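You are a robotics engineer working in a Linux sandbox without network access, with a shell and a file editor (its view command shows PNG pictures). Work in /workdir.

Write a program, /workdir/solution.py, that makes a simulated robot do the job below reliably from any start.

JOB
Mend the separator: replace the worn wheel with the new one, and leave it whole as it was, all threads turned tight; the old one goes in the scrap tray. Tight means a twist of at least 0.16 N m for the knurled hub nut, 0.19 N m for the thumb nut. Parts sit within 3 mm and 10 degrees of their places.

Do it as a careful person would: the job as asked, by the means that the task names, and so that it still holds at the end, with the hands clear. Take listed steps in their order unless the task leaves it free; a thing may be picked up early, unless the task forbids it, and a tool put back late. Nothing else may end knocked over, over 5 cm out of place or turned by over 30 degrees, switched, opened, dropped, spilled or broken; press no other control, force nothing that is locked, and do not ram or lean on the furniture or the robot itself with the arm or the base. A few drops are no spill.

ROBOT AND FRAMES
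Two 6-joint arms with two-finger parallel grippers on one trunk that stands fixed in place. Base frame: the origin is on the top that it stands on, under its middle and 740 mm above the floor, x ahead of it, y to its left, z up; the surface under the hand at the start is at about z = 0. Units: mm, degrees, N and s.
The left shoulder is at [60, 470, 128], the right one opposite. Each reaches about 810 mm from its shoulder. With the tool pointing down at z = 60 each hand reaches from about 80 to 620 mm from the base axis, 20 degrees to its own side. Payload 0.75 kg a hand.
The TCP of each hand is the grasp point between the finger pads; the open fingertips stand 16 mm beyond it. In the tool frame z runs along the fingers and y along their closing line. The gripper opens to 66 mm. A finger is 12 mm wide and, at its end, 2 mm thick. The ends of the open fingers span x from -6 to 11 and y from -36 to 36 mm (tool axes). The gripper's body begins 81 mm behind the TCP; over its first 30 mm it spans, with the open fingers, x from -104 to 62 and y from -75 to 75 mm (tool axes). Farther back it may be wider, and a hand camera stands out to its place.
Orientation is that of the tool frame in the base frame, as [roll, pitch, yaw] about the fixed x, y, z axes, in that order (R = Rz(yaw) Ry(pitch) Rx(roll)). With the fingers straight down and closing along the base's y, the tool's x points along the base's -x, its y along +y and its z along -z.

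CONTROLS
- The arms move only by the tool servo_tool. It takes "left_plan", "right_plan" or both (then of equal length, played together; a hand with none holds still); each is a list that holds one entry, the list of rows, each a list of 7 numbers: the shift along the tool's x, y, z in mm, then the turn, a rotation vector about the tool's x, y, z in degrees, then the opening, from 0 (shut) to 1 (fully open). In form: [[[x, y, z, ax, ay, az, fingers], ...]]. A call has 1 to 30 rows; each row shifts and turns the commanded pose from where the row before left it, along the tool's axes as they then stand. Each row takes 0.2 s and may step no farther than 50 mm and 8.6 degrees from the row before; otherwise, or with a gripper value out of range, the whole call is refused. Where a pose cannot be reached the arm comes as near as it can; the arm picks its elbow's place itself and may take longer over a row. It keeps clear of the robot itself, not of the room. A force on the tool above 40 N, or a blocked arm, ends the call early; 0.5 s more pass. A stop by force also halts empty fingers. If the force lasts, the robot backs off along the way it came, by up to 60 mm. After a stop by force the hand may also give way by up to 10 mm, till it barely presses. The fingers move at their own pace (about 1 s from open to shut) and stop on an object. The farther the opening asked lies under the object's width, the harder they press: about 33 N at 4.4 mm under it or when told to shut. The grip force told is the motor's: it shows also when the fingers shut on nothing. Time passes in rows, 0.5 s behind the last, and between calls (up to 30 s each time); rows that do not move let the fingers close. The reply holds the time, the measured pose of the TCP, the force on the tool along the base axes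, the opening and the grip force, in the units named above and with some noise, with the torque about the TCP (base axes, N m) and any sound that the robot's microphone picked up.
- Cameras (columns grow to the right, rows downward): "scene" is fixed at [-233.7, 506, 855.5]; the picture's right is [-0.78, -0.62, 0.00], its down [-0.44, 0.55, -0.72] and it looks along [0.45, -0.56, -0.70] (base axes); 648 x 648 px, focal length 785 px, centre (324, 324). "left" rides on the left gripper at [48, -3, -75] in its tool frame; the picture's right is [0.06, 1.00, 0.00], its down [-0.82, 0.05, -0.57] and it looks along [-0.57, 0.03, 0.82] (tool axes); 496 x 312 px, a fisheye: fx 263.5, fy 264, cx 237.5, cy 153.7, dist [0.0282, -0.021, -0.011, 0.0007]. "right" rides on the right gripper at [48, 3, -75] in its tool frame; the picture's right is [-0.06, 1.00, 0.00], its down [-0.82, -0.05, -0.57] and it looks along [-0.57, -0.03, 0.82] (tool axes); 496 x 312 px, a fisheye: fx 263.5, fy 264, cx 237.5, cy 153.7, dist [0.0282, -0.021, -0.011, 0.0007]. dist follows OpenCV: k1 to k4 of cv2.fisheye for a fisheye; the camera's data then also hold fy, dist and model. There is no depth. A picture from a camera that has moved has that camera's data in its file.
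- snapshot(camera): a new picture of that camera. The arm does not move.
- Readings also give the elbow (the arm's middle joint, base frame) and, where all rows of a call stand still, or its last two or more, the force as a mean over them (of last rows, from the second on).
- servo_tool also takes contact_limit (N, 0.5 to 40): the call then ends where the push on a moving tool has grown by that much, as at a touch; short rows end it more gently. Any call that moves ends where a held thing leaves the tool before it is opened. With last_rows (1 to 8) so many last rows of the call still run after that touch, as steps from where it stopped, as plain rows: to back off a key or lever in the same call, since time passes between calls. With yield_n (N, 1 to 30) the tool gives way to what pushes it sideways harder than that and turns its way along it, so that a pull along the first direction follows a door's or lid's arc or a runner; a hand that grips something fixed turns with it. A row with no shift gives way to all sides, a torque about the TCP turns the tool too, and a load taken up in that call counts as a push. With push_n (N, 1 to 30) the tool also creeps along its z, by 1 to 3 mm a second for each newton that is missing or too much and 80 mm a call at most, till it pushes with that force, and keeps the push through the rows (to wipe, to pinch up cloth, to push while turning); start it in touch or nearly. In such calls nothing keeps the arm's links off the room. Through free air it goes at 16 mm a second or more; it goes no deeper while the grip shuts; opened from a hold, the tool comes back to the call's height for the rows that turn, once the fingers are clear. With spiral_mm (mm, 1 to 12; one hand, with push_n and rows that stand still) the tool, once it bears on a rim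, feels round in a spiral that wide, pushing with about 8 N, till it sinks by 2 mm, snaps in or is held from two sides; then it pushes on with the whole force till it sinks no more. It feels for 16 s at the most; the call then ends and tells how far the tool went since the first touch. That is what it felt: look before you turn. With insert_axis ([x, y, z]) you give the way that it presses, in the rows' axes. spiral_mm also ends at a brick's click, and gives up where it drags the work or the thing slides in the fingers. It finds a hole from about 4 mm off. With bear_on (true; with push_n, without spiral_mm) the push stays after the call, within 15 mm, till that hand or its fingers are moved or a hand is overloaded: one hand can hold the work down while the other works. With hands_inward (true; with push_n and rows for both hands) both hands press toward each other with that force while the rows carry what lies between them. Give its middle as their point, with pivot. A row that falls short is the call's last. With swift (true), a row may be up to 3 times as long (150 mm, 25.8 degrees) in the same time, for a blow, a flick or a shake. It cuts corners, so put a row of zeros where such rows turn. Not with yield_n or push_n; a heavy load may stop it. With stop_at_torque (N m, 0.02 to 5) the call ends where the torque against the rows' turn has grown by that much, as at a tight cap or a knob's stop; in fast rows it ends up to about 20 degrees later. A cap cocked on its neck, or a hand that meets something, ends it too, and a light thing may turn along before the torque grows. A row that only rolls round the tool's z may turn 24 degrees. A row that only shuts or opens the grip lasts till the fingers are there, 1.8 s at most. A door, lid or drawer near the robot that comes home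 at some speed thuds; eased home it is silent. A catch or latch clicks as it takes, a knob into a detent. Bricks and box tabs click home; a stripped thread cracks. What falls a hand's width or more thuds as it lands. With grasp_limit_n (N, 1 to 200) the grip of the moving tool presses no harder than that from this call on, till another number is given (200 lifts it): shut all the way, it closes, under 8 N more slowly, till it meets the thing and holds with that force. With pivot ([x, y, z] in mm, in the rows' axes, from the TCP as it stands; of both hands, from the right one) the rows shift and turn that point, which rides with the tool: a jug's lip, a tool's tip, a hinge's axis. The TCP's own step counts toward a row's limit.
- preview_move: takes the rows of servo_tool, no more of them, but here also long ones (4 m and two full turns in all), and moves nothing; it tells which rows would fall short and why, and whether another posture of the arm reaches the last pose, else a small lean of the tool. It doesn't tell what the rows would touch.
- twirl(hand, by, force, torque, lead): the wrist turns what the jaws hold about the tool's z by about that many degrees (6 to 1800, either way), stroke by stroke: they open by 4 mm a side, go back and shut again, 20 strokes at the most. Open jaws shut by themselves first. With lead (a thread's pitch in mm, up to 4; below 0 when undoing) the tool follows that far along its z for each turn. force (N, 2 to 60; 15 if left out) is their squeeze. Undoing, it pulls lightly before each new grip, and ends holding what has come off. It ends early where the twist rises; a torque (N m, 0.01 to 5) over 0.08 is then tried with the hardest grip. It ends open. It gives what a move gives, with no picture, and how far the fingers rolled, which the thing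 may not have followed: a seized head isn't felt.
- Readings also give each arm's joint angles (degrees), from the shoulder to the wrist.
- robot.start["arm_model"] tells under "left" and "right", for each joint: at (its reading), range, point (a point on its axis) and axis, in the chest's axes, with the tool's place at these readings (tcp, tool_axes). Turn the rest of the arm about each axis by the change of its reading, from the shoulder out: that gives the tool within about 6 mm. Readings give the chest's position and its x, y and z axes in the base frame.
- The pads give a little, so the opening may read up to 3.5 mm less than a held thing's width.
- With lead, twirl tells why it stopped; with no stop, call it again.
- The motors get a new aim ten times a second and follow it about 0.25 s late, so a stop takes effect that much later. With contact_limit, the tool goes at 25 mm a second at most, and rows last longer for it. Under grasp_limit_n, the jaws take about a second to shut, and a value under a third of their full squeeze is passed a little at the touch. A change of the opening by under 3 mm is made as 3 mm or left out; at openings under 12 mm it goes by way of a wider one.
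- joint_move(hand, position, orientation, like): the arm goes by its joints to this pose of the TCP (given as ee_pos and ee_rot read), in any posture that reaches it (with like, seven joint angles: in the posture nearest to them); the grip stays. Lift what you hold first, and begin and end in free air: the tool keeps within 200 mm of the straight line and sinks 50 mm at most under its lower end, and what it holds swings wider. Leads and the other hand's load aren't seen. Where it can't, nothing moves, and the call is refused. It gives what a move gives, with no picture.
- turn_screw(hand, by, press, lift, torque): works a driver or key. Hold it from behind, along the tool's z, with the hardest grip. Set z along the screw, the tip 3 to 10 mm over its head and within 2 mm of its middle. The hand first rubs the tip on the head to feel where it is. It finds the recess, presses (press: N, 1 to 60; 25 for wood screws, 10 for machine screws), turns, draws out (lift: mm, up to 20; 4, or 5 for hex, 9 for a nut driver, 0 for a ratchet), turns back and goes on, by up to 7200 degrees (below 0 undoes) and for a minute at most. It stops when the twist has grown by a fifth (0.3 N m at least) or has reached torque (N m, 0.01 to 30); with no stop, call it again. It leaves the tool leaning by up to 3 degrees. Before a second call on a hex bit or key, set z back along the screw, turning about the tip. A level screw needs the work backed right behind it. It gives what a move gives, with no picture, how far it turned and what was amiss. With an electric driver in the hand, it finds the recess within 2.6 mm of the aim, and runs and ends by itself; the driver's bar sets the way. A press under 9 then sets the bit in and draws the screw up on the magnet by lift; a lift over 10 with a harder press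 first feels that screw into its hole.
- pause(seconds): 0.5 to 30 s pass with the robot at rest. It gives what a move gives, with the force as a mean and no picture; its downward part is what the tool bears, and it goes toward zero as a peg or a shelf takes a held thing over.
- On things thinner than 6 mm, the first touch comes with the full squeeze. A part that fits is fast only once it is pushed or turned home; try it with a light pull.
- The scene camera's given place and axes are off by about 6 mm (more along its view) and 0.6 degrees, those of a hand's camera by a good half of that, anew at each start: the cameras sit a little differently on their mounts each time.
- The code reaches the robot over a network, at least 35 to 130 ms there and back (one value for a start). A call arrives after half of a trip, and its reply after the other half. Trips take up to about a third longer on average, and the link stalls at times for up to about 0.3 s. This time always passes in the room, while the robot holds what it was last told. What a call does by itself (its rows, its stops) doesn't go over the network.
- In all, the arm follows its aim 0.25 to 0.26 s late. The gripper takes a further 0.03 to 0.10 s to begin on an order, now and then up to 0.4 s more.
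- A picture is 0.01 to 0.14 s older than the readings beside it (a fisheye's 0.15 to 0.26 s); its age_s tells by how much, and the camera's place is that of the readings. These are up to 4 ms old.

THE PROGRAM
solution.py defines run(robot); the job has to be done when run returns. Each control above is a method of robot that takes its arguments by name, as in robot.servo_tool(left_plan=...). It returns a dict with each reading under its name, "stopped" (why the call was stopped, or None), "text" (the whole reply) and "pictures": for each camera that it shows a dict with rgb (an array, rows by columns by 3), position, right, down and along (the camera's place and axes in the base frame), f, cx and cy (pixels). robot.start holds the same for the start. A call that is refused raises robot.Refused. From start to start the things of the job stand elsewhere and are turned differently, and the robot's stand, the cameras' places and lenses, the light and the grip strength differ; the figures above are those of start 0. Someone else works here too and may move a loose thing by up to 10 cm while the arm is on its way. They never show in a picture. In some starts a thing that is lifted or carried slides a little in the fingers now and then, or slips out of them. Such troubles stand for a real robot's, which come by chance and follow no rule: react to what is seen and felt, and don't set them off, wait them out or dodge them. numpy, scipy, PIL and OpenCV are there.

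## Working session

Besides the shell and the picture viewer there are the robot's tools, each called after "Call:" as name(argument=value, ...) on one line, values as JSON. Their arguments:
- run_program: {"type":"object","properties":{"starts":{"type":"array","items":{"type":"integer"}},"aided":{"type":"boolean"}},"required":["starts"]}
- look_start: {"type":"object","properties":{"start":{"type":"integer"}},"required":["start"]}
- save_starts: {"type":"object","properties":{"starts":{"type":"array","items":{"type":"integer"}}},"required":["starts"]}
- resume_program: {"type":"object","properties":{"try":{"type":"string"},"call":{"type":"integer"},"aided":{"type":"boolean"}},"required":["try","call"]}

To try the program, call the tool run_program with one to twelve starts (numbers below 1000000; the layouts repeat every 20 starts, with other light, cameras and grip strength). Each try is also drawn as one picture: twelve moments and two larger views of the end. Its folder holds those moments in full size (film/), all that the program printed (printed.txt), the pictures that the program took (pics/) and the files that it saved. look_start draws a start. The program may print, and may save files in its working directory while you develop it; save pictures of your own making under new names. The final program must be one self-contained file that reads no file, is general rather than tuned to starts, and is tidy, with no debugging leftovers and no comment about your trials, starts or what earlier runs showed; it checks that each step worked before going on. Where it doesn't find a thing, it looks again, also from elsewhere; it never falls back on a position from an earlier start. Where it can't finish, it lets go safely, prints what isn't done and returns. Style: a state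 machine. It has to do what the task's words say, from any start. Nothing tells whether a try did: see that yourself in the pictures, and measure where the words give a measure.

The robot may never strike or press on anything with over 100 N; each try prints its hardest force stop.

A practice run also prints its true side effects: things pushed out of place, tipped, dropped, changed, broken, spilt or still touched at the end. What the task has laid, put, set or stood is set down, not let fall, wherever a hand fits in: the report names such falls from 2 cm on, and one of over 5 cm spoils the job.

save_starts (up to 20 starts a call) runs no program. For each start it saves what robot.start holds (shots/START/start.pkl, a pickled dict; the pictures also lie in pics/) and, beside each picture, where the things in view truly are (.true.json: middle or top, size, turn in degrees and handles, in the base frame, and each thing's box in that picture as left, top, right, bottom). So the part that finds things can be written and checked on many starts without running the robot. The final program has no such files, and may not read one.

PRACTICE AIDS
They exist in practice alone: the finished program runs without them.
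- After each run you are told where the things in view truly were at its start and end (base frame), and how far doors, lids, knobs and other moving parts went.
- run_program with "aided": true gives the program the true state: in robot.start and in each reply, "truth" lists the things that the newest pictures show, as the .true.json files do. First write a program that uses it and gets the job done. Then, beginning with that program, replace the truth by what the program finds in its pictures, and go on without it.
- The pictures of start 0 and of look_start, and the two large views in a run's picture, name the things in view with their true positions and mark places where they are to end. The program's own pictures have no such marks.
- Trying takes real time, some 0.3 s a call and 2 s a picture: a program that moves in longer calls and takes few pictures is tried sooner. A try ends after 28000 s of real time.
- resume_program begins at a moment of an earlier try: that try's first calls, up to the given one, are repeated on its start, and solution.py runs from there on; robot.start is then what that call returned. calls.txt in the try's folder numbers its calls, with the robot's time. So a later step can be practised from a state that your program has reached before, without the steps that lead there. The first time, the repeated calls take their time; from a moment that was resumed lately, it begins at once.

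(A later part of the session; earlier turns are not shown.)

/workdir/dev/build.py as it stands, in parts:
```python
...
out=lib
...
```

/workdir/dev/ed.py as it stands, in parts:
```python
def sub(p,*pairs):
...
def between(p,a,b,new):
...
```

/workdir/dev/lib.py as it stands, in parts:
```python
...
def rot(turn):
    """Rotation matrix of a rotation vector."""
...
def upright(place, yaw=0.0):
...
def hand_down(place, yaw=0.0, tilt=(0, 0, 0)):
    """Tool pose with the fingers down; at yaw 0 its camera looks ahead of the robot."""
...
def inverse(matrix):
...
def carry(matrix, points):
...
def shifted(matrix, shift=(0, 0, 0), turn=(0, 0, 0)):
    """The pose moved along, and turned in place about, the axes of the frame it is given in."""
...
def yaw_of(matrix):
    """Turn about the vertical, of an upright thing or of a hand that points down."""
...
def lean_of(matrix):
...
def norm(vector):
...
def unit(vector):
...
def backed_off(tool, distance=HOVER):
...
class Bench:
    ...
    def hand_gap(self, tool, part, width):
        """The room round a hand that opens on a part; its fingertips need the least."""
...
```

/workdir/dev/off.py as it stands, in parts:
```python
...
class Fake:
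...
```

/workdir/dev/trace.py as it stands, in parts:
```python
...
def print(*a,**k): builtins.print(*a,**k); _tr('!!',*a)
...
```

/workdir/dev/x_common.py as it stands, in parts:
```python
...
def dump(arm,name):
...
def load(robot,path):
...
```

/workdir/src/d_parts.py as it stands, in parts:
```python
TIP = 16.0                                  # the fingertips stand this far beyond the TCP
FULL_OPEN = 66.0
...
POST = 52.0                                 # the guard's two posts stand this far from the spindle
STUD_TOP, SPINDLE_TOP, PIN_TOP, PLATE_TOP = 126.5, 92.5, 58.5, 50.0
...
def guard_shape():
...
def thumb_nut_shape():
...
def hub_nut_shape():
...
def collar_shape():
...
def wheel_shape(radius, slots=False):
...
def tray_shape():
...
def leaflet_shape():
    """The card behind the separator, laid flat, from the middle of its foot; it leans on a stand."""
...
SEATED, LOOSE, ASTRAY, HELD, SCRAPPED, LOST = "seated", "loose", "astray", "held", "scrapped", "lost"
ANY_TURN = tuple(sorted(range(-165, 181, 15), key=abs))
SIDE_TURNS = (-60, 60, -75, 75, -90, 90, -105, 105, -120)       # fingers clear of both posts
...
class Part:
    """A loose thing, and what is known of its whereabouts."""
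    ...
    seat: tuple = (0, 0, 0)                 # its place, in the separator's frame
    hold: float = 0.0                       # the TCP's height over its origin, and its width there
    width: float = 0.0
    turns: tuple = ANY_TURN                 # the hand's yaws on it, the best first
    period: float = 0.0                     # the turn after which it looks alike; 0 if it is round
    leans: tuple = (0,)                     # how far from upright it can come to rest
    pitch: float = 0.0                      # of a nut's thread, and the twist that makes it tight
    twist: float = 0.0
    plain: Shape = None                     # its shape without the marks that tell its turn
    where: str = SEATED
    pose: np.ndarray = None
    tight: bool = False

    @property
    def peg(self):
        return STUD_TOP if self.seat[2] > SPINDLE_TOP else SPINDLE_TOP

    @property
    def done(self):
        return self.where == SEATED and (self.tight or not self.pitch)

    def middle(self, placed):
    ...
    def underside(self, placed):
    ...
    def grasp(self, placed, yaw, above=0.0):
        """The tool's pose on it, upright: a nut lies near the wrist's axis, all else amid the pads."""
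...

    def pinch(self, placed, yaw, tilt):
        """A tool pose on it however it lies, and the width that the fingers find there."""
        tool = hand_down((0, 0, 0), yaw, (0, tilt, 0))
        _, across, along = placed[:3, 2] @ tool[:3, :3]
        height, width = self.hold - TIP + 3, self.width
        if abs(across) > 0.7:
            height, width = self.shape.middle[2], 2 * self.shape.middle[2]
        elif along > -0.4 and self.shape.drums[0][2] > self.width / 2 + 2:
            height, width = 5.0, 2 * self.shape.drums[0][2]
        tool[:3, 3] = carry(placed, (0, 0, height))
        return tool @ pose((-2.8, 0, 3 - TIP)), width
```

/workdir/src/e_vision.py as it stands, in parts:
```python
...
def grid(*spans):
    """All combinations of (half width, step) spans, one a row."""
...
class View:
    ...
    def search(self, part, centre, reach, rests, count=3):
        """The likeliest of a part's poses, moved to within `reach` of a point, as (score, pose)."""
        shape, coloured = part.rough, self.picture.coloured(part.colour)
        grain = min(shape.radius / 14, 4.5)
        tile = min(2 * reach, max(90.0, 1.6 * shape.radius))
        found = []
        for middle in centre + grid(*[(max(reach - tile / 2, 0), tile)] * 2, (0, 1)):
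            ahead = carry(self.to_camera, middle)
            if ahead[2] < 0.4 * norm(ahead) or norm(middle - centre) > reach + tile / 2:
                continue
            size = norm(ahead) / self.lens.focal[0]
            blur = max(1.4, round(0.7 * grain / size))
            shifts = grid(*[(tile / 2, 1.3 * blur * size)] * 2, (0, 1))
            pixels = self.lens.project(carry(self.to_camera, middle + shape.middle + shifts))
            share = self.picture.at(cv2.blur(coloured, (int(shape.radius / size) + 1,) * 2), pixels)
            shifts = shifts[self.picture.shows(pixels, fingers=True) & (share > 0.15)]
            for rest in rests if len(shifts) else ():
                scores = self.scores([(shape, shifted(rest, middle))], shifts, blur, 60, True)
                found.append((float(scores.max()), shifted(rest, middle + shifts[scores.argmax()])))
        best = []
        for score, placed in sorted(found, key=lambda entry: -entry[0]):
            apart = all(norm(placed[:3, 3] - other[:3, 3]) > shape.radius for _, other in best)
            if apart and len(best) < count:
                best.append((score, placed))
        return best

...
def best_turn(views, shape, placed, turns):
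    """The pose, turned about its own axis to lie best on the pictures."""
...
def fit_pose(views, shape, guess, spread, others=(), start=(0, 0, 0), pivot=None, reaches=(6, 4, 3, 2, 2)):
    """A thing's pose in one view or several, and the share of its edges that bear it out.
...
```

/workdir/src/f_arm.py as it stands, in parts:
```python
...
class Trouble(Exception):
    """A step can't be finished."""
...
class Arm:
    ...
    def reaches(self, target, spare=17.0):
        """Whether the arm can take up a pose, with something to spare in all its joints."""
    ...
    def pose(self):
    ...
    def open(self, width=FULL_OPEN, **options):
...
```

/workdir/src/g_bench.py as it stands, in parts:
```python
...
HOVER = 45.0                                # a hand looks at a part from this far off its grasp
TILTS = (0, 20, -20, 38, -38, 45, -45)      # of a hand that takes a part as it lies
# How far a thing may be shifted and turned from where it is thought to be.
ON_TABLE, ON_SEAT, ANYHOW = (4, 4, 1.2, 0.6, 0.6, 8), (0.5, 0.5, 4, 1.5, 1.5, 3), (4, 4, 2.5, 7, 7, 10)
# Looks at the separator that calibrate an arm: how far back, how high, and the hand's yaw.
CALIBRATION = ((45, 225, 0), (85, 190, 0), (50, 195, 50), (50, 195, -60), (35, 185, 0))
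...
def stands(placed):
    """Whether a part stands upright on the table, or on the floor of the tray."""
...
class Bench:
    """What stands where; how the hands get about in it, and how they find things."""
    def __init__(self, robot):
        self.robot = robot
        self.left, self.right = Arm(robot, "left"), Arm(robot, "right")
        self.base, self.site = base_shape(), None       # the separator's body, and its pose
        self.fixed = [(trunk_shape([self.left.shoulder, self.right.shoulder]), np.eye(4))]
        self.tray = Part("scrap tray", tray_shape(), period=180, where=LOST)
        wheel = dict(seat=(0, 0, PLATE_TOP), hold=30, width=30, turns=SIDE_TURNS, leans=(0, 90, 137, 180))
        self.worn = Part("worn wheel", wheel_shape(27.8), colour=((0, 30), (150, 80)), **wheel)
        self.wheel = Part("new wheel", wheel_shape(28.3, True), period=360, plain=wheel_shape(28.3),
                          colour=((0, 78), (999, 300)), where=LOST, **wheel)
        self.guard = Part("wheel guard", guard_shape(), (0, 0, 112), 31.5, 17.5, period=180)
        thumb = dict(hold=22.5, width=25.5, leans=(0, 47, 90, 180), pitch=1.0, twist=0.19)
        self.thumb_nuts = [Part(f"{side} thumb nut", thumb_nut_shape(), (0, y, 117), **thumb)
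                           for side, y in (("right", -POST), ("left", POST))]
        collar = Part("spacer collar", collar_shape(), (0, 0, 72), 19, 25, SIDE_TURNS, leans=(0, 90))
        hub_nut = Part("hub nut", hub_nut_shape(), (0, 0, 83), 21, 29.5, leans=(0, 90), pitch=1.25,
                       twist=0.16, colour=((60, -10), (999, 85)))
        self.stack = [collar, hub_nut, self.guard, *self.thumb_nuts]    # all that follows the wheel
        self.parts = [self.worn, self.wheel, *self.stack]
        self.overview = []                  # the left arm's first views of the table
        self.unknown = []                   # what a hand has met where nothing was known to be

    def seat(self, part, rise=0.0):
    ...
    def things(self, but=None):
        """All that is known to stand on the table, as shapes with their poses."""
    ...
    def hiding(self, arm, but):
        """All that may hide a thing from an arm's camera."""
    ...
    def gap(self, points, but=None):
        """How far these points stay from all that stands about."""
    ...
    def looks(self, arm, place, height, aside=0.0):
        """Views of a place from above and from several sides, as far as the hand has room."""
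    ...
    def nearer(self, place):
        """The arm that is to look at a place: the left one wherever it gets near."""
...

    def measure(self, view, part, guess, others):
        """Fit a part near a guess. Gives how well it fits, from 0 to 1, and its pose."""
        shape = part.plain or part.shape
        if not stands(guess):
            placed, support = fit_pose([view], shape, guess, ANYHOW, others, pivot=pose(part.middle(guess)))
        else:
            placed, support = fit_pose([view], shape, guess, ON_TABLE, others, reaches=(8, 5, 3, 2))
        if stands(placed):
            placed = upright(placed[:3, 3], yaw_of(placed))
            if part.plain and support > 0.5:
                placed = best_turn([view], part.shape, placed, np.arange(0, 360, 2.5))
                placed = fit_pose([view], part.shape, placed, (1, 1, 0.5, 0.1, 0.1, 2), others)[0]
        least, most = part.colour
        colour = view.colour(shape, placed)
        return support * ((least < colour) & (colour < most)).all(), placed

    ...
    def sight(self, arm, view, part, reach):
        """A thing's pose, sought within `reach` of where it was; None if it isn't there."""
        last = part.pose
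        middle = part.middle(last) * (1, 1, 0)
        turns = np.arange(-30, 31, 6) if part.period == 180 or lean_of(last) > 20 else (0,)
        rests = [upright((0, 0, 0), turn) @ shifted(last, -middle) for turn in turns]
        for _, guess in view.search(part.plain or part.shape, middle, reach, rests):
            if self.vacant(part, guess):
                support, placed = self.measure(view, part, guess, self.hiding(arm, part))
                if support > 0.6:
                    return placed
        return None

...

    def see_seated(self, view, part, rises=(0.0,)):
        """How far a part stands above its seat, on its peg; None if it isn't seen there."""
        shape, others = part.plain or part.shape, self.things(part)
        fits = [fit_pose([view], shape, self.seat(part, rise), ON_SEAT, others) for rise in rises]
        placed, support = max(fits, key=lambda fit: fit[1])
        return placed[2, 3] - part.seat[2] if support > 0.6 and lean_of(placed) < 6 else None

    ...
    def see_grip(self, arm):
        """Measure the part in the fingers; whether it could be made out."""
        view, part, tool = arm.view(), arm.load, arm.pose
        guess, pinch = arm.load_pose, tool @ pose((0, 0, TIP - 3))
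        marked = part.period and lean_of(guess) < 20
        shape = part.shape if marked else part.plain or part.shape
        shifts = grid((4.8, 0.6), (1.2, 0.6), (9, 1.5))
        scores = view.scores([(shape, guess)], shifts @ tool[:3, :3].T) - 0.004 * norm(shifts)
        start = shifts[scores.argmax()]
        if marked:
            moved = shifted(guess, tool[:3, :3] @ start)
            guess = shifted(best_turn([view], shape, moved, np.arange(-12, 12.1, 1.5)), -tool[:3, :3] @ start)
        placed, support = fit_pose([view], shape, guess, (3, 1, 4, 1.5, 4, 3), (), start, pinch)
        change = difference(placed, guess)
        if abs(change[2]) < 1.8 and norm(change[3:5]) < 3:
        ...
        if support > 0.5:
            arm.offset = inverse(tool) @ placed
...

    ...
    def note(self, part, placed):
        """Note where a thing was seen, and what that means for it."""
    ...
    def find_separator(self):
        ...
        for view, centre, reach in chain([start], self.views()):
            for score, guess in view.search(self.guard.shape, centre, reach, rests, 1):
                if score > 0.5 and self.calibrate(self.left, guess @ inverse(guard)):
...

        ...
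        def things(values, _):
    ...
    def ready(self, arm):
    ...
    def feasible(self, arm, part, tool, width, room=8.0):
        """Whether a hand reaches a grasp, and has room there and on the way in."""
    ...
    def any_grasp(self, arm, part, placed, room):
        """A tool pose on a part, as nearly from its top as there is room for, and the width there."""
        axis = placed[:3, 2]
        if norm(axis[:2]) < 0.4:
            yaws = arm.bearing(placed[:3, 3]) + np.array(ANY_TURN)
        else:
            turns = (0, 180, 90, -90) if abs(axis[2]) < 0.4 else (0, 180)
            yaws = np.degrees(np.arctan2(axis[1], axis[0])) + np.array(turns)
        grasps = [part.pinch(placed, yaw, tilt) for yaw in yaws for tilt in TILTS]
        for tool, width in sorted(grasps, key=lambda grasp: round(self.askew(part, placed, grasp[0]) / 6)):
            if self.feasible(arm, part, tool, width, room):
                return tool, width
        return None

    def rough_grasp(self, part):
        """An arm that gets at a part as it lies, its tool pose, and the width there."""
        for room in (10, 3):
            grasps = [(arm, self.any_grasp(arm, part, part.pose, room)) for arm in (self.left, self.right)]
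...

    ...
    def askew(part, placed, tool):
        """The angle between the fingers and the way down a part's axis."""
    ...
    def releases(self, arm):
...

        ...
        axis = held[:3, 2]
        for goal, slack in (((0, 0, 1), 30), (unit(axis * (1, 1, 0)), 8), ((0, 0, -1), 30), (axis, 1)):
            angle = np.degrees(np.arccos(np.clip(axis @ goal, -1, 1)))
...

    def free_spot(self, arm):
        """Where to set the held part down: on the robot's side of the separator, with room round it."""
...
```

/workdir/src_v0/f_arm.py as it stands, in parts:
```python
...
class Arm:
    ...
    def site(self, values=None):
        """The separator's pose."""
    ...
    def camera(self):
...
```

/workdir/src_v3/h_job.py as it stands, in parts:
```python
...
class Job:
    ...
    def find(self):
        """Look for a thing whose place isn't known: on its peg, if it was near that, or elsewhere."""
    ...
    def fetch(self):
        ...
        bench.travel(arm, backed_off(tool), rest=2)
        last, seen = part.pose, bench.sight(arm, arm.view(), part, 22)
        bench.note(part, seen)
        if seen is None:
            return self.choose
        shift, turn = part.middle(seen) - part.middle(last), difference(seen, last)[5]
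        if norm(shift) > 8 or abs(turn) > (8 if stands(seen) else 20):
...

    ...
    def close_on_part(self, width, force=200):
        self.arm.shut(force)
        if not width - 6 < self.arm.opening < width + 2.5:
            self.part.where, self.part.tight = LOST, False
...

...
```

```bash
cd /workdir && cat > /tmp/e3.py <<'E'
from ed import *
sub('src/e_vision.py',("shape, coloured = part.rough,","shape, coloured = part.shape,"),
("middle + shape.middle + shifts))","middle + part.middle(rests[0]) + shifts))"))
sub('src/d_parts.py',("    plain: Shape = None                     # its shape without the marks that tell its turn\n",
"    marked: Shape = None                    # its shape with the marks that tell its turn\n"),
("    tight: bool = False\n","    tight: bool = False\n    missed: bool = False                    # the last look before a grasp didn't show it\n"),
('''    def pinch(self, placed, yaw, tilt):
        """A tool pose on it however it lies, and the width that the fingers find there."""
        tool = hand_down((0, 0, 0), yaw, (0, tilt, 0))
''','''    def pinch(self, placed, closing, tilt):
        """A tool pose on it however it lies, closing along a line; and the width that the fingers find."""
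        tool, down = np.eye(4), unit(closing[2] * closing - (0, 0, 1))
        tool[:3, :3] = np.c_[np.cross(closing, down), closing, down] @ rot((0, tilt, 0))
'''))
between('src/g_bench.py','        self.tray = Part(','        self.stack = [','''        self.tray = Part("scrap tray", tray_shape(), ((0, -15), (105, 38)), period=180, where=LOST)
        wheel = dict(seat=(0, 0, PLATE_TOP), hold=30, width=30, turns=SIDE_TURNS, leans=(0, 90, 137, 180))
        self.worn = Part("worn wheel", wheel_shape(27.8), ((0, 35), (120, 80)), **wheel)
        self.wheel = Part("new wheel", wheel_shape(28.3), ((0, 78), (999, 300)), period=360,
                          marked=wheel_shape(28.3, True), where=LOST, **wheel)
        self.guard = Part("wheel guard", guard_shape(), ((45, 55), (999, 115)), (0, 0, 112), 31.5, 17.5,
                          period=180)
        thumb = dict(hold=22.5, width=25.5, leans=(0, 47, 90, 180), pitch=1.0, twist=0.19)
        self.thumb_nuts = [Part(f"{side} thumb nut", thumb_nut_shape(), ((0, -15), (90, 35)), (0, y, 117),
                                **thumb) for side, y in (("right", -POST), ("left", POST))]
        collar = Part("spacer collar", collar_shape(), ((0, -300), (999, -5)), (0, 0, 72), 19, 25, SIDE_TURNS,
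                      leans=(0, 90))
        hub_nut = Part("hub nut", hub_nut_shape(), ((60, -10), (999, 85)), (0, 0, 83), 21, 29.5, leans=(0, 90),
                       pitch=1.25, twist=0.16)
''')
between('src/g_bench.py','    def measure(self','    def see_seated(self','''    def measure(self, views, part, guess, others):
        """Fit a part near a guess. Gives how well it fits, from 0 to 1, and its pose."""
        if stands(guess):
            placed, support = fit_pose(views, part.shape, guess, ON_TABLE, others, reaches=(8, 5, 3, 2))
        else:
            spread = ANYHOW if part.underside(guess) > 2 else LYING
            placed, support = fit_pose(views, part.shape, guess, spread, others, pivot=pose(part.middle(guess)))
        if stands(placed):
            placed = upright(placed[:3, 3], yaw_of(placed))
            if part.marked and support > 0.5:
                placed = best_turn(views, part.marked, placed, np.arange(0, 360, 2.5))
                placed = fit_pose(views, part.marked, placed, (1, 1, 0.5, 0.1, 0.1, 2), others)[0]
        return support, placed

    def vacant(self, part, placed):
        """Whether a part can lie so: in nothing else, and not in the air."""
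        corners = carry(placed, part.shape.corners)
        return part is self.tray or (self.gap(part.middle(placed)[None], part) > 1
                                     and -7 < min(corners[:, 2].min(), self.gap(corners, part)) < 8)

    def sight(self, arm, view, part, reach):
        """A thing's pose, sought within `reach` of where it was; None if it isn't there."""
        last = part.pose
        middle = part.middle(last) * (1, 1, 0)
        turns = np.arange(-30, 31, 6) if part.period == 180 or lean_of(last) > 20 else (0,)
        rests = [upright((0, 0, 0), turn) @ shifted(last, -middle) for turn in turns]
        for _, guess in view.search(part, middle, reach, rests):
            if self.vacant(part, guess):
                support, placed = self.measure([view], part, guess, self.hiding(arm, part))
                if support > 0.6:
                    return placed
        return None

    def likely(self, view, part, centre, reach, leans):
        """Poses in which one view may show a part, on the table or on the separator; the best first."""
        areas = [(centre, reach, leans)]
        if part.pose is not None and part is not self.tray and norm(centre - self.site[:3, 3]) < reach + 80:
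            levels = [PLATE_TOP + 1, PLATE_TOP + 10, 117.0]
            areas += [(self.site[:3, 3] + (0, 0, z), 80, (*leans, 25)) for z in levels]
        found = []
        for middle, span, tried in areas:
            for lean in tried:
                for score, guess in view.search(part, middle, span, part.rests(lean)):
                    if score > 0.22 and self.vacant(part, guess):
                        support, placed = self.measure([view], part, guess, self.things(part))
                        found.append((score + support + 0.05 * stands(placed), placed))
        return [placed for merit, placed in sorted(found, key=lambda entry: -entry[0]) if merit > 0.9]

    def pinpoint(self, part, guess, leans):
        """Look at a place from several sides. Gives the part's pose, if the views agree on one there."""
        shape, place = part.shape, part.middle(guess)
        arm = self.ready(self.nearer(place))
        views = list(islice(self.looks(arm, place, max(place[2] + 100, 165), -170 if arm.load else 0), 3))
        step = 1.2 + min(shape.radius, 40) / 12
        shifts = grid((24, step), (24, step), (10, 5)) + (*place[:2], 5 * round(part.underside(guess) / 5))
        shifts, found = shifts[shifts[:, 2] > -1], []
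        for lean in leans if views else ():
            blur = max(1.4, round(200 * step / norm(views[0].camera[:3, 3] - place)))
            rests = part.rests(lean, yaw_of(guess) + np.arange(-12, 13, 6))
            scores = np.array([sum(view.scores([(shape, shifted(rest, shifts.mean(0)))], shifts - shifts.mean(0),
                                               blur, 40, True) for view in views) for rest in rests])
            for level in (shifts[:, 2] < 1, shifts[:, 2] > 1):
                if level.any():
                    rest, shift = np.unravel_index((scores * level).argmax(), scores.shape)
                    support, placed = self.measure(views, part, shifted(rests[rest], shifts[shift]),
                                                   self.hiding(arm, part))
                    coloured = np.concatenate([view.coloured(part, placed) for view in views])
                    if support > 0.55 and coloured.sum() > 0.35 * len(coloured) and self.vacant(part, placed):
                        found.append((support + 0.05 * stands(placed) + 0.03 * (shifts[shift, 2] < 1), placed))
        return max(found, key=lambda entry: entry[0])[1] if found else None

    def locate(self, part):
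        """Find a thing: near where it was last, then everywhere. One that has fallen may lie anyhow."""
        fallen = part.pose is not None and part is not self.tray
        leans = np.arange(0, max(part.leans[-1], 45) + 1, 22.5) if fallen else (0,)
        tried = []
        for view, centre, reach in self.views(None if part.pose is None else part.pose[:3, 3]):
            for guess in self.likely(view, part, centre, reach, part.leans if fallen else (0,))[:4]:
                if all(norm(part.middle(guess) - place) > 18 for place in tried):
                    tried.append(part.middle(guess))
                    placed = self.pinpoint(part, guess, leans)
                    if placed is not None:
                        return placed
        raise Trouble(f"the {part.name} can't be found")

''')
sub('src/g_bench.py',("        shape, others = part.plain or part.shape, self.things(part)\n        fits = [fit_pose([view], shape, self.seat(part, rise), ON_SEAT, others) for rise in rises]\n",
"        fits = [fit_pose([view], part.shape, self.seat(part, rise), ON_SEAT, self.things(part)) for rise in rises]\n"),
("        shape = part.shape if marked else part.plain or part.shape\n","        shape = (marked and part.marked) or part.shape\n"),
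("view.search(self.guard.shape, centre","view.search(self.guard, centre"),
("ON_TABLE, ON_SEAT, ANYHOW = (4, 4, 1.2, 0.6, 0.6, 8), (0.5, 0.5, 4, 1.5, 1.5, 3), (4, 4, 2.5, 7, 7, 10)\n",
"ON_TABLE, ON_SEAT = (4, 4, 1.2, 0.6, 0.6, 8), (0.5, 0.5, 4, 1.5, 1.5, 3)\nLYING, ANYHOW = (4, 4, 1.5, 8, 8, 10), (4, 4, 3, 9, 9, 10)\n"))
between('src/g_bench.py','        axis = placed[:3, 2]\n        if norm(axis[:2]) < 0.4','            if self.feasible(arm, part, tool, width, room):','''        axis = placed[:3, 2]
        level = unit(np.cross(axis, (0, 0, 1) if norm(axis[:2]) > 0.05 else (1, 0, 0)))
        closings = [*(rot(turn * axis) @ level for turn in ANY_TURN), axis, -axis]
        grasps = [part.pinch(placed, closing, tilt) for closing in closings for tilt in TILTS]
        grasps = [(tool, width) for tool, width in grasps if lean_of(tool) > 134 and abs(tool[2, 1]) < 0.6]

        def rank(grasp):
            return self.askew(part, placed, grasp[0]) + 40 * abs(grasp[0][2, 1]) + 5 * abs(grasp[0][2, 0])

        for tool, width in sorted(grasps, key=rank):
''')
sub('src/h_job.py',('''        last, seen = part.pose, bench.sight(arm, arm.view(), part, 22)
        bench.note(part, seen)
        if seen is None:
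            return self.choose
''','''        last = part.pose
        seen = bench.sight(arm, arm.view(), part, 22 if stands(last) else 7)
        part.missed = seen is None and stands(last) and not part.missed
        if part.missed:
            part.where = LOST
            return self.choose
        seen = last if seen is None else seen
        bench.note(part, seen)
'''))
E
dev/py /tmp/e3.py && python3 dev/build.py lib && cat > dev/fall.py <<'E'
# rest poses of dropped parts in my own rough model of the bench
from off import *
import mujoco
def geoms(shape):
    s=''
    for x,y,r,lo,hi in shape.drums: s+=f'<geom type="cylinder" size="{r/1e3} {(hi-lo)/2e3}" pos="{x/1e3} {y/1e3} {(hi+lo)/2e3}"/>'
    for lo,hi in shape.boxes: s+='<geom type="box" size="%f %f %f" pos="%f %f %f"/>'%(*((hi-lo)/2e3),*((hi+lo)/2e3))
    return s
def at(T):
    q=Rotation.from_matrix(T[:3,:3]).as_quat(); return 'pos="%f %f %f" quat="%f %f %f %f"'%(*(T[:3,3]/1e3),q[3],*q[:3])
def fall(b,part,T,v,w):
    xml='<mujoco><option timestep="0.001" cone="elliptic"/><default><geom friction="0.5 0.002 0.0002" condim="6" solref="0.004 0.6" density="3000"/></default><worldbody><geom type="plane" size="2 2 .1"/>'
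    for shape,P in b.things(part): xml+=f'<body {at(P)}>{geoms(shape)}</body>'
    xml+=f'<body name="p" {at(T)}><freejoint/>{geoms(part.shape)}</body></worldbody></mujoco>'
    m=mujoco.MjModel.from_xml_string(xml); d=mujoco.MjData(m); d.qvel[:3]=v/1e3; d.qvel[3:]=w
    for k in range(40):
        mujoco.mj_step(m,d,100)
        if k>3 and norm(d.qvel)<.02: break
    P=np.eye(4); P[:3,3]=d.qpos[:3]*1e3; P[:3,:3]=Rotation.from_quat(np.r_[d.qpos[4:7],d.qpos[3]]).as_matrix(); return P
def scene(s,k,rng):
    """Bench of layout s while part k (of wheel+stack) is off and all under it are on."""
    X=230 if s in(5,15,16) else 280 if s in (0,13) else 330
    b=Bench(Fake(pickle.load(open(f'/workdir/shots/{s}/start.pkl','rb'))))
    b.site=upright((X,60,0)); b.fixed+=[(b.base,b.site),(leaflet_shape(),b.site@pickle.load(open('/workdir/dev/leaf.pkl','rb'))[s])]; b.tray.pose=upright((X+10,320,0)); b.tray.where=LOOSE
    order=[b.wheel,*b.stack]; b.worn.where=SCRAPPED; b.worn.pose=upright((X+10,320,4))
    spots={330:[(-150,-60,0),(-140,100,0),(-40,140,0),(-210,40,-45),(-100,100,0),(-100,40,0)],280:[(-120,-98,0),(-177,2,0),(-38,141,0),(-157,119,-45),(-119,42,0),(-119,-21,0)],230:[(-60,-140,0),(-24,142,0),(-119,17,0),(-164,177,-45),(-85,142,0),(-120,83,0)]}[X]
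    for i,p in enumerate(order):
        x,y,a=spots[i]; p.where,p.pose=(SEATED,b.seat(p)) if i<k else (LOOSE,b.site@upright((x,y,0),a))
    return b,order[k]
if __name__=='__main__':
    rng=np.random.default_rng(1); out=[]
    for n in range(360):
        s=int(rng.integers(20)); k=n%6; b,p=scene(s,k,rng); seat=b.seat(p); u=rng.uniform(.35,1)
        way=(seat[:3,3]-p.pose[:3,3])*(1,1,0); z=p.peg+18+(rng.uniform(0,30) if p.peg<100 else 0)
        T=upright(p.pose[:3,3]+u*way+(0,0,z),yaw_of(p.pose)*(1-u))@pose(turn=rng.normal(0,3,3))
        P=fall(b,p,T,unit(way)*rng.uniform(0,160)*rng.choice([-1,1]),rng.normal(0,1,3)); out.append((s,k,P))
    pickle.dump(out,open('/workdir/dev/falls.pkl','wb'))
E
time dev/py dev/fall.py && cat > dev/fall_test.py <<'E'
from fall import *
import time
C=Counter(); bad=[]
for n,(s,k,P) in enumerate(pickle.load(open('/workdir/dev/falls.pkl','rb'))):
    b,p=scene(s,k,None); rel=p.middle(P)-b.site[:3,3]; low=p.underside(P)
    where='table' if low<8 else 'plate' if low<100 else 'top'; L=lean_of(P); key=(p.name[-8:],where,int(round(L/45)*45))
    if stands(P): P=upright(P[:3,3],yaw_of(P))
    b.note(p,P); r='loose'
    if p.where==ASTRAY:
        try: arm,tool,width=b.rough_grasp(p); r='grasp'
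        except Trouble: r='NONE'; bad.append(n); print(n,b.site[0,3],p.name,rel.round(),f'lean {L:.0f} low {low:.0f}',flush=True)
    C[(*key,r)]+=1
for k in sorted(C): print(k,C[k])
pickle.dump(bad,open('/tmp/bad.pkl','wb'))
E
time dev/py dev/fall_test.py
```

```text
10 330.0 right thumb nut [-282.  -20.   12.] lean 90 low 0
26 330.0 hub nut [-24.  88.   8.] lean 0 low -0
34 330.0 right thumb nut [-74.  33.  12.] lean 90 low 0
40 330.0 right thumb nut [-87.  18.   8.] lean 180 low -0
53 330.0 left thumb nut [-1010.   232.    12.] lean 90 low 0
93 330.0 wheel guard [-111.   19.   15.] lean 135 low -0
100 330.0 right thumb nut [-60. -28.   8.] lean 180 low -0
147 330.0 wheel guard [-111.   19.   15.] lean 135 low -0
155 330.0 left thumb nut [59. 53. 11.] lean 40 low 0
178 330.0 right thumb nut [-59.  17.  11.] lean 48 low 0
196 330.0 right thumb nut [  372. -2032.    12.] lean 90 low -0
224 330.0 hub nut [ 81. 118.  14.] lean 90 low 0
251 330.0 left thumb nut [-28.  29.  62.] lean 90 low 50
262 330.0 right thumb nut [-339.   11.   12.] lean 90 low -0
278 330.0 hub nut [-12. 170.  14.] lean 90 low 0
295 280.0 spacer collar [-62.  33.  12.] lean 90 low 0
338 330.0 hub nut [-24.  91.   8.] lean 0 low -0
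344 330.0 hub nut [-22.  84.  14.] lean 90 low 0
('el guard', 'plate', 0, 'grasp') 6
('el guard', 'plate', 45, 'grasp') 2
('el guard', 'table', 0, 'grasp') 16
('el guard', 'table', 0, 'loose') 2
('el guard', 'table', 45, 'grasp') 12
('el guard', 'table', 90, 'grasp') 1
('el guard', 'table', 135, 'NONE') 2
('el guard', 'table', 135, 'grasp') 9
('el guard', 'table', 180, 'grasp') 10
('ew wheel', 'plate', 0, 'grasp') 10
('ew wheel', 'plate', 45, 'grasp') 2
('ew wheel', 'plate', 135, 'grasp') 1
('ew wheel', 'plate', 180, 'grasp') 1
('ew wheel', 'table', 0, 'grasp') 10
('ew wheel', 'table', 0, 'loose') 9
('ew wheel', 'table', 45, 'grasp') 4
('ew wheel', 'table', 90, 'grasp') 1
('ew wheel', 'table', 135, 'grasp') 6
('ew wheel', 'table', 180, 'grasp') 16
('hub nut', 'plate', 0, 'grasp') 4
('hub nut', 'plate', 45, 'grasp') 1
('hub nut', 'plate', 90, 'grasp') 1
('hub nut', 'plate', 180, 'grasp') 7
('hub nut', 'table', 0, 'NONE') 2
('hub nut', 'table', 0, 'grasp') 8
('hub nut', 'table', 0, 'loose') 3
('hub nut', 'table', 90, 'NONE') 3
('hub nut', 'table', 90, 'grasp') 23
('hub nut', 'table', 135, 'grasp') 1
('hub nut', 'table', 180, 'grasp') 7
('humb nut', 'plate', 0, 'grasp') 2
('humb nut', 'plate', 90, 'NONE') 1
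('humb nut', 'plate', 135, 'grasp') 1
('humb nut', 'table', 0, 'grasp') 12
('humb nut', 'table', 0, 'loose') 2
('humb nut', 'table', 45, 'NONE') 2
('humb nut', 'table', 45, 'grasp') 2
('humb nut', 'table', 90, 'NONE') 5
('humb nut', 'table', 90, 'grasp') 16
('humb nut', 'table', 135, 'grasp') 1
('humb nut', 'table', 180, 'NONE') 2
('humb nut', 'table', 180, 'grasp') 39
('humb nut', 'top', 0, 'grasp') 22
('humb nut', 'top', 90, 'grasp') 13
('r collar', 'plate', 0, 'grasp') 9
('r collar', 'plate', 45, 'grasp') 1
('r collar', 'plate', 90, 'grasp') 2
('r collar', 'plate', 135, 'grasp') 4
('r collar', 'plate', 180, 'grasp') 1
('r collar', 'table', 0, 'grasp') 21
('r collar', 'table', 0, 'loose') 4
('r collar', 'table', 45, 'grasp') 1
('r collar', 'table', 90, 'NONE') 1
('r collar', 'table', 90, 'grasp') 4
('r collar', 'table', 135, 'grasp') 2
('r collar', 'table', 180, 'grasp') 10
real	0m24.373s
user	0m23.648s
sys	0m0.449s

real	3m28.347s
user	3m26.766s
sys	0m0.440s
```

```bash
cd /workdir && cat > /tmp/f4.py <<'E'
from fall import *
F=pickle.load(open('/workdir/dev/falls.pkl','rb'))
for n in pickle.load(open('/tmp/bad.pkl','rb')):
    s,k,P=F[n]; b,p=scene(s,k,None); b.note(p,P); rel=p.middle(P)-b.site[:3,3]
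    if norm(rel)>250 or p is b.guard: continue
    axis=P[:3,2]; level=unit(np.cross(axis,(0,0,1) if norm(axis[:2])>.05 else (1,0,0)))
    closings=[*(rot(t*axis)@level for t in ANY_TURN),axis,-axis]
    G=[p.pinch(P,c,t) for c in closings for t in (0,10,-10,20,-20,30,-30,38,-38,45,-45)]; G=[(T,w) for T,w in G if lean_of(T)>134 and abs(T[2,1])<.6]
    out=[]
    for margin in (0,-4):
        best=max(((min(b.hand_gap(o,p,w+margin) for o in (T,backed_off(T))),a.side,round(180-lean_of(T))) for T,w in G for a in (b.left,b.right) if a.reaches(T) and a.reaches(backed_off(T))),default=None)
        out.append(best)
    print(n,p.name,rel.round(),round(lean_of(P)),out,flush=True)
E
dev/py /tmp/f4.py
```

```text
26 hub nut [-24.  88.   8.] 0 [(0.0, 'right', 45), (0.0, 'right', 45)]
34 right thumb nut [-74.  33.  12.] 90 [(2.5370211040551283, 'left', 20), (2.5370211040551283, 'left', 20)]
40 right thumb nut [-87.  18.   8.] 180 [(2.146928542431185, 'left', 10), (2.146928542431185, 'left', 10)]
100 right thumb nut [-60. -28.   8.] 180 [(0.0, 'right', 45), (0.0, 'right', 45)]
155 left thumb nut [59. 53. 11.] 40 [(0.0, 'right', 46), (0.0, 'right', 46)]
178 right thumb nut [-59.  17.  11.] 48 [(3.542506625587598, 'right', 36), (5.092922868657084, 'right', 36)]
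224 hub nut [ 81. 118.  14.] 90 [(0.0, 'left', 45), (0.0, 'left', 45)]
251 left thumb nut [-28.  29.  62.] 90 [(0.023291656208176192, 'right', 40), (0.09540792973628509, 'right', 40)]
278 hub nut [-12. 170.  14.] 90 [(4.528095070934199, 'left', 10), (6.787975900249657, 'left', 10)]
295 spacer collar [-62.  33.  12.] 90 [(1.563574378478691, 'right', 41), (4.534114866730292, 'right', 41)]
338 hub nut [-24.  91.   8.] 0 [(0.0, 'right', 45), (0.0, 'right', 45)]
344 hub nut [-22.  84.  14.] 90 [(4.496327720329152, 'left', 30), (4.496327720329152, 'left', 30)]
```

```bash
cd /workdir && cat > /tmp/e4.py <<'E'
from ed import *
between('src/d_parts.py','    def pinch(self',None,'''    def closings(self, placed):
        """The lines along which the fingers can close on it: across its axis, and along that."""
        axis = placed[:3, 2]
        return [*(rot(turn * axis) @ placed[:3, 0] for turn in ANY_TURN), axis, -axis]

    def pinch(self, placed, closing, tilt):
        """A tool pose on it however it lies, closing along a line; and the width that the fingers find."""
        tool, down = np.eye(4), unit(closing[2] * closing - (0, 0, 1))
        tool[:3, :3] = np.c_[np.cross(closing, down), closing, down] @ rot((0, tilt, 0))
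        across, along = tool[:3, 1] @ placed[:3, :3], tool[:3, 2] @ placed[:3, :3]
        point, width = (0, 0, self.hold - TIP + 3), self.width
        if self.shape.boxes and along[2] > -0.4:        # a plate whose knob is turned away
            low, high = self.shape.boxes[0]
            point = (low + high) / 2 - (0.6 * high[0] * np.round(along[0]), 0, 0)
            width = (high - low) @ np.abs(across)
        elif abs(across[2]) > 0.7:
            point, width = self.shape.middle, 2 * self.shape.middle[2]
        elif along[2] > -0.4 and self.shape.drums[0][2] > self.width / 2 + 2:
            point, width = (0, 0, 5), 2 * self.shape.drums[0][2]
        tool[:3, 3] = carry(placed, point)
        return tool @ pose((-2.8, 0, 3 - TIP)), width
''')
between('src/g_bench.py','        axis = placed[:3, 2]\n        level = unit(np.cross','        def rank(grasp)','''        grasps = [part.pinch(placed, closing, tilt) for closing in part.closings(placed) for tilt in TILTS]
        grasps = [(tool, width) for tool, width in grasps if lean_of(tool) > 127 and width < FULL_OPEN - 8]

''')
sub('src/g_bench.py',("TILTS = (0, 20, -20, 38, -38, 45, -45)      # of a hand that takes a part as it lies","TILTS = range(-45, 46, 9)                   # of a hand that takes a part as it lies"),
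("for room in (10, 3):","for room in (10, 4, 1.5):"),
("                          period=180)\n        thumb","                          period=180, leans=(0, 30, 138, 160))\n        thumb"),
("for goal, slack in (((0, 0, 1), 30),","tips = 70 if part is self.guard else 30          # let go at less lean than this, it tips upright\n        for goal, slack in (((0, 0, 1), tips),"),
("np.arange(0, max(part.leans[-1], 45) + 1, 22.5)","np.arange(0, part.leans[-1] + 1, 22.5)"))
sub('src/h_job.py',("if not width - 6 < self.arm.opening","if not max(width - 6, 1.5) < self.arm.opening"))
E
dev/py /tmp/e4.py && python3 dev/build.py lib && cat > dev/fall_test.py <<'E'
from fall import *
import time
# plan the whole righting of fallen parts, assuming each step goes as planned
C=Counter(); F=pickle.load(open('/workdir/dev/falls.pkl','rb')); part=int(sys.argv[1]); of=int(sys.argv[2])
for n,(s,k,P) in list(enumerate(F))[part::of]:
    if len(sys.argv)>3 and str(k) not in sys.argv[3]: continue
    b,p=scene(s,k,None); rel=p.middle(P)-b.site[:3,3]; low=p.underside(P)
    if norm(rel)>400: continue
    where='table' if low<8 else 'plate' if low<100 else 'top'; L=lean_of(P); t0=time.process_time()
    if p.leans[-1]==90 and L>90: P=P@pose(2*p.shape.middle,(180,0,0))
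    if stands(P): P=upright(P[:3,3],yaw_of(P))
    b.note(p,P); steps=''
    try:
        while p.where==ASTRAY:
            if len(steps)>60: raise Trouble('endless')
            arm,tool,width=b.rough_grasp(p); steps+=f' {arm.side[0]}{180-lean_of(tool):.0f}/{width:.0f}'
            arm.load=p; arm.offset=inverse(tool)@p.pose; p.where=HELD; arm.opening=arm.span=width-2
            pl,rest=b.free_spot(arm); arm.load=None; b.note(p,rest); steps+=f'>{lean_of(pl):.0f}>{lean_of(rest):.0f}'
        r='ok%d'%steps.count('/')
    except Trouble as e: r='FAIL'; steps+=' '+str(e)
    if r=='FAIL' or steps.count('/')>2 or len(sys.argv)>3: print(n,int(b.site[0,3]),p.name,rel.round(),f'lean {L:.0f}',steps,f'{time.process_time()-t0:.0f}s',flush=True)
    C[(p.name[-8:],r)]+=1
for k in sorted(C): print(k,C[k])
E
(timeout 560 dev/py dev/fall_test.py 0 2 0245 > /tmp/o0.txt & timeout 560 dev/py dev/fall_test.py 1 2 3 > /tmp/o1.txt; wait); cat /tmp/o1.txt
```

```text
3 230 wheel guard [-93.  50.  12.] lean 180  no hand gets at the wheel guard 1s
9 330 wheel guard [-104.   16.   25.] lean 12  l9/18>0>0 1s
15 230 wheel guard [-126.  114.   15.] lean 149  l52/55>91>90 l36/18>9>0 3s
21 330 wheel guard [-92. -27.  15.] lean 153  l36/55>180>180 l36/55>93>90 l36/18>9>0 4s
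27 330 wheel guard [-103.   33.   28.] lean 0  l0/18>0>0 1s
33 330 wheel guard [-120.   18.   25.] lean 11  l9/18>0>0 1s
39 330 wheel guard [-101.   35.   28.] lean 0  l0/18>0>0 1s
45 230 wheel guard [-84.  45.  12.] lean 0  l9/18>0>0 2s
51 280 wheel guard [-75.  14.  15.] lean 135  no hand gets at the wheel guard 1s
57 330 wheel guard [-147.   25.   12.] lean 0  0s
63 330 wheel guard [-177.   36.   15.] lean 135  l48/55>180>180 l36/55>93>90 l36/18>9>0 5s
69 330 wheel guard [-89.  12.  25.] lean 33  l9/18>0>0 3s
75 330 wheel guard [-108.   17.   13.] lean 175  l18/55>180>180 l36/55>93>90 l36/18>9>0 4s
81 330 wheel guard [-105.   22.   24.] lean 111  l47/18>18>0 2s
87 330 wheel guard [-81.  11.  39.] lean 38  l36/18>0>0 1s
93 330 wheel guard [-111.   19.   15.] lean 135  l46/55>180>180 l36/55>93>90 l36/18>9>0 5s
99 230 wheel guard [-103.   62.   23.] lean 27  l9/18>0>0 2s
105 230 wheel guard [-81.  63.  25.] lean 35  l36/18>0>0 2s
111 230 wheel guard [-117.  122.   27.] lean 23  l18/18>0>0 2s
117 330 wheel guard [-94.  48.  28.] lean 0  l0/18>0>0 1s
123 280 wheel guard [-77.  -2.  15.] lean 135  no hand gets at the wheel guard 1s
129 230 wheel guard [-76.  35.  12.] lean 0  l9/18>0>0 2s
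135 330 wheel guard [-130.   25.   23.] lean 27  l27/18>0>0 1s
141 330 wheel guard [-82.   6.  17.] lean 171  no hand gets at the wheel guard 1s
147 330 wheel guard [-111.   19.   15.] lean 135  l46/55>180>180 l36/55>93>90 l36/18>9>0 3s
153 280 wheel guard [-99.  63.  12.] lean 180  l45/55>90>90 r45/18>0>0 3s
159 230 wheel guard [-117.   58.   12.] lean 179  l18/55>180>180 l36/55>93>90 l36/18>9>0 4s
165 230 wheel guard [-36.   8.  80.] lean 65  l45/18>0>0 1s
171 330 wheel guard [-78.   4.  42.] lean 35  l36/18>0>0 1s
177 330 wheel guard [-83.  -5.  19.] lean 160  l27/55>180>180 l36/55>93>90 l36/18>9>0 3s
183 230 wheel guard [-79.  89.  22.] lean 17  l3/18>0>0 1s
189 280 wheel guard [-79.  30.  15.] lean 135  no hand gets at the wheel guard 1s
195 330 wheel guard [-88.  16.  40.] lean 30  l27/18>0>0 1s
201 330 wheel guard [-193.   15.   12.] lean 0  0s
207 330 wheel guard [-75.  12.  35.] lean 11  l3/18>0>0 1s
213 330 wheel guard [-180.   42.   15.] lean 135  l48/55>180>180 l36/55>93>90 l36/18>9>0 3s
219 330 wheel guard [-145.   32.   21.] lean 21  l18/18>0>0 1s
225 330 wheel guard [-132.   16.   23.] lean 13  l9/18>0>0 1s
231 330 wheel guard [-97.  17.  26.] lean 11  l9/18>0>0 1s
237 330 wheel guard [-124.   19.   15.] lean 135  l46/55>180>180 l36/55>93>90 l36/18>9>0 4s
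243 330 wheel guard [-97.  10.  26.] lean 38  l9/18>0>0 2s
249 330 wheel guard [-102.   18.   26.] lean 12  l9/18>0>0 1s
255 330 wheel guard [-93.  38.  28.] lean 0  l0/18>0>0 1s
261 280 wheel guard [-117.   94.   15.] lean 135  l46/55>180>180 l45/55>90>90 l36/18>3>0 2s
267 280 wheel guard [-98.  29.  25.] lean 19  l0/18>0>0 1s
273 330 wheel guard [-149.   31.   20.] lean 18  l18/18>0>0 1s
279 330 wheel guard [-77.  38.  29.] lean 55  l45/18>0>0 1s
285 330 wheel guard [-90.  43.  41.] lean 27  l27/18>0>0 1s
291 330 wheel guard [-98.  31.  28.] lean 0  l0/18>0>0 1s
297 330 wheel guard [-88.  11.  24.] lean 10  l11/18>0>0 1s
303 280 wheel guard [-115.   70.   25.] lean 11  l9/18>0>0 1s
309 330 wheel guard [-87.  -9.  14.] lean 158  l40/55>180>180 l36/55>93>90 l36/18>9>0 2s
315 330 wheel guard [-144.   27.   20.] lean 20  l18/18>0>0 1s
321 280 wheel guard [-104.   26.   12.] lean 180  l18/55>180>180 l45/55>90>90 l36/18>3>0 3s
327 330 wheel guard [-90. -10.  14.] lean 168  l37/55>180>180 l36/55>93>90 l36/18>9>0 3s
333 330 wheel guard [-84.  11.  39.] lean 35  l36/18>0>0 1s
339 230 wheel guard [-100.   72.   12.] lean 180  l9/55>180>180 l36/55>93>90 l36/18>9>0 4s
345 330 wheel guard [-94.  16.  25.] lean 11  l11/18>0>0 1s
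351 230 wheel guard [-77.  88.  22.] lean 16  l9/18>0>0 2s
357 330 wheel guard [-35.   0.  80.] lean 67  l45/18>0>0 1s
('el guard', 'FAIL') 5
('el guard', 'ok0') 2
('el guard', 'ok1') 37
('el guard', 'ok2') 2
('el guard', 'ok3') 14
```

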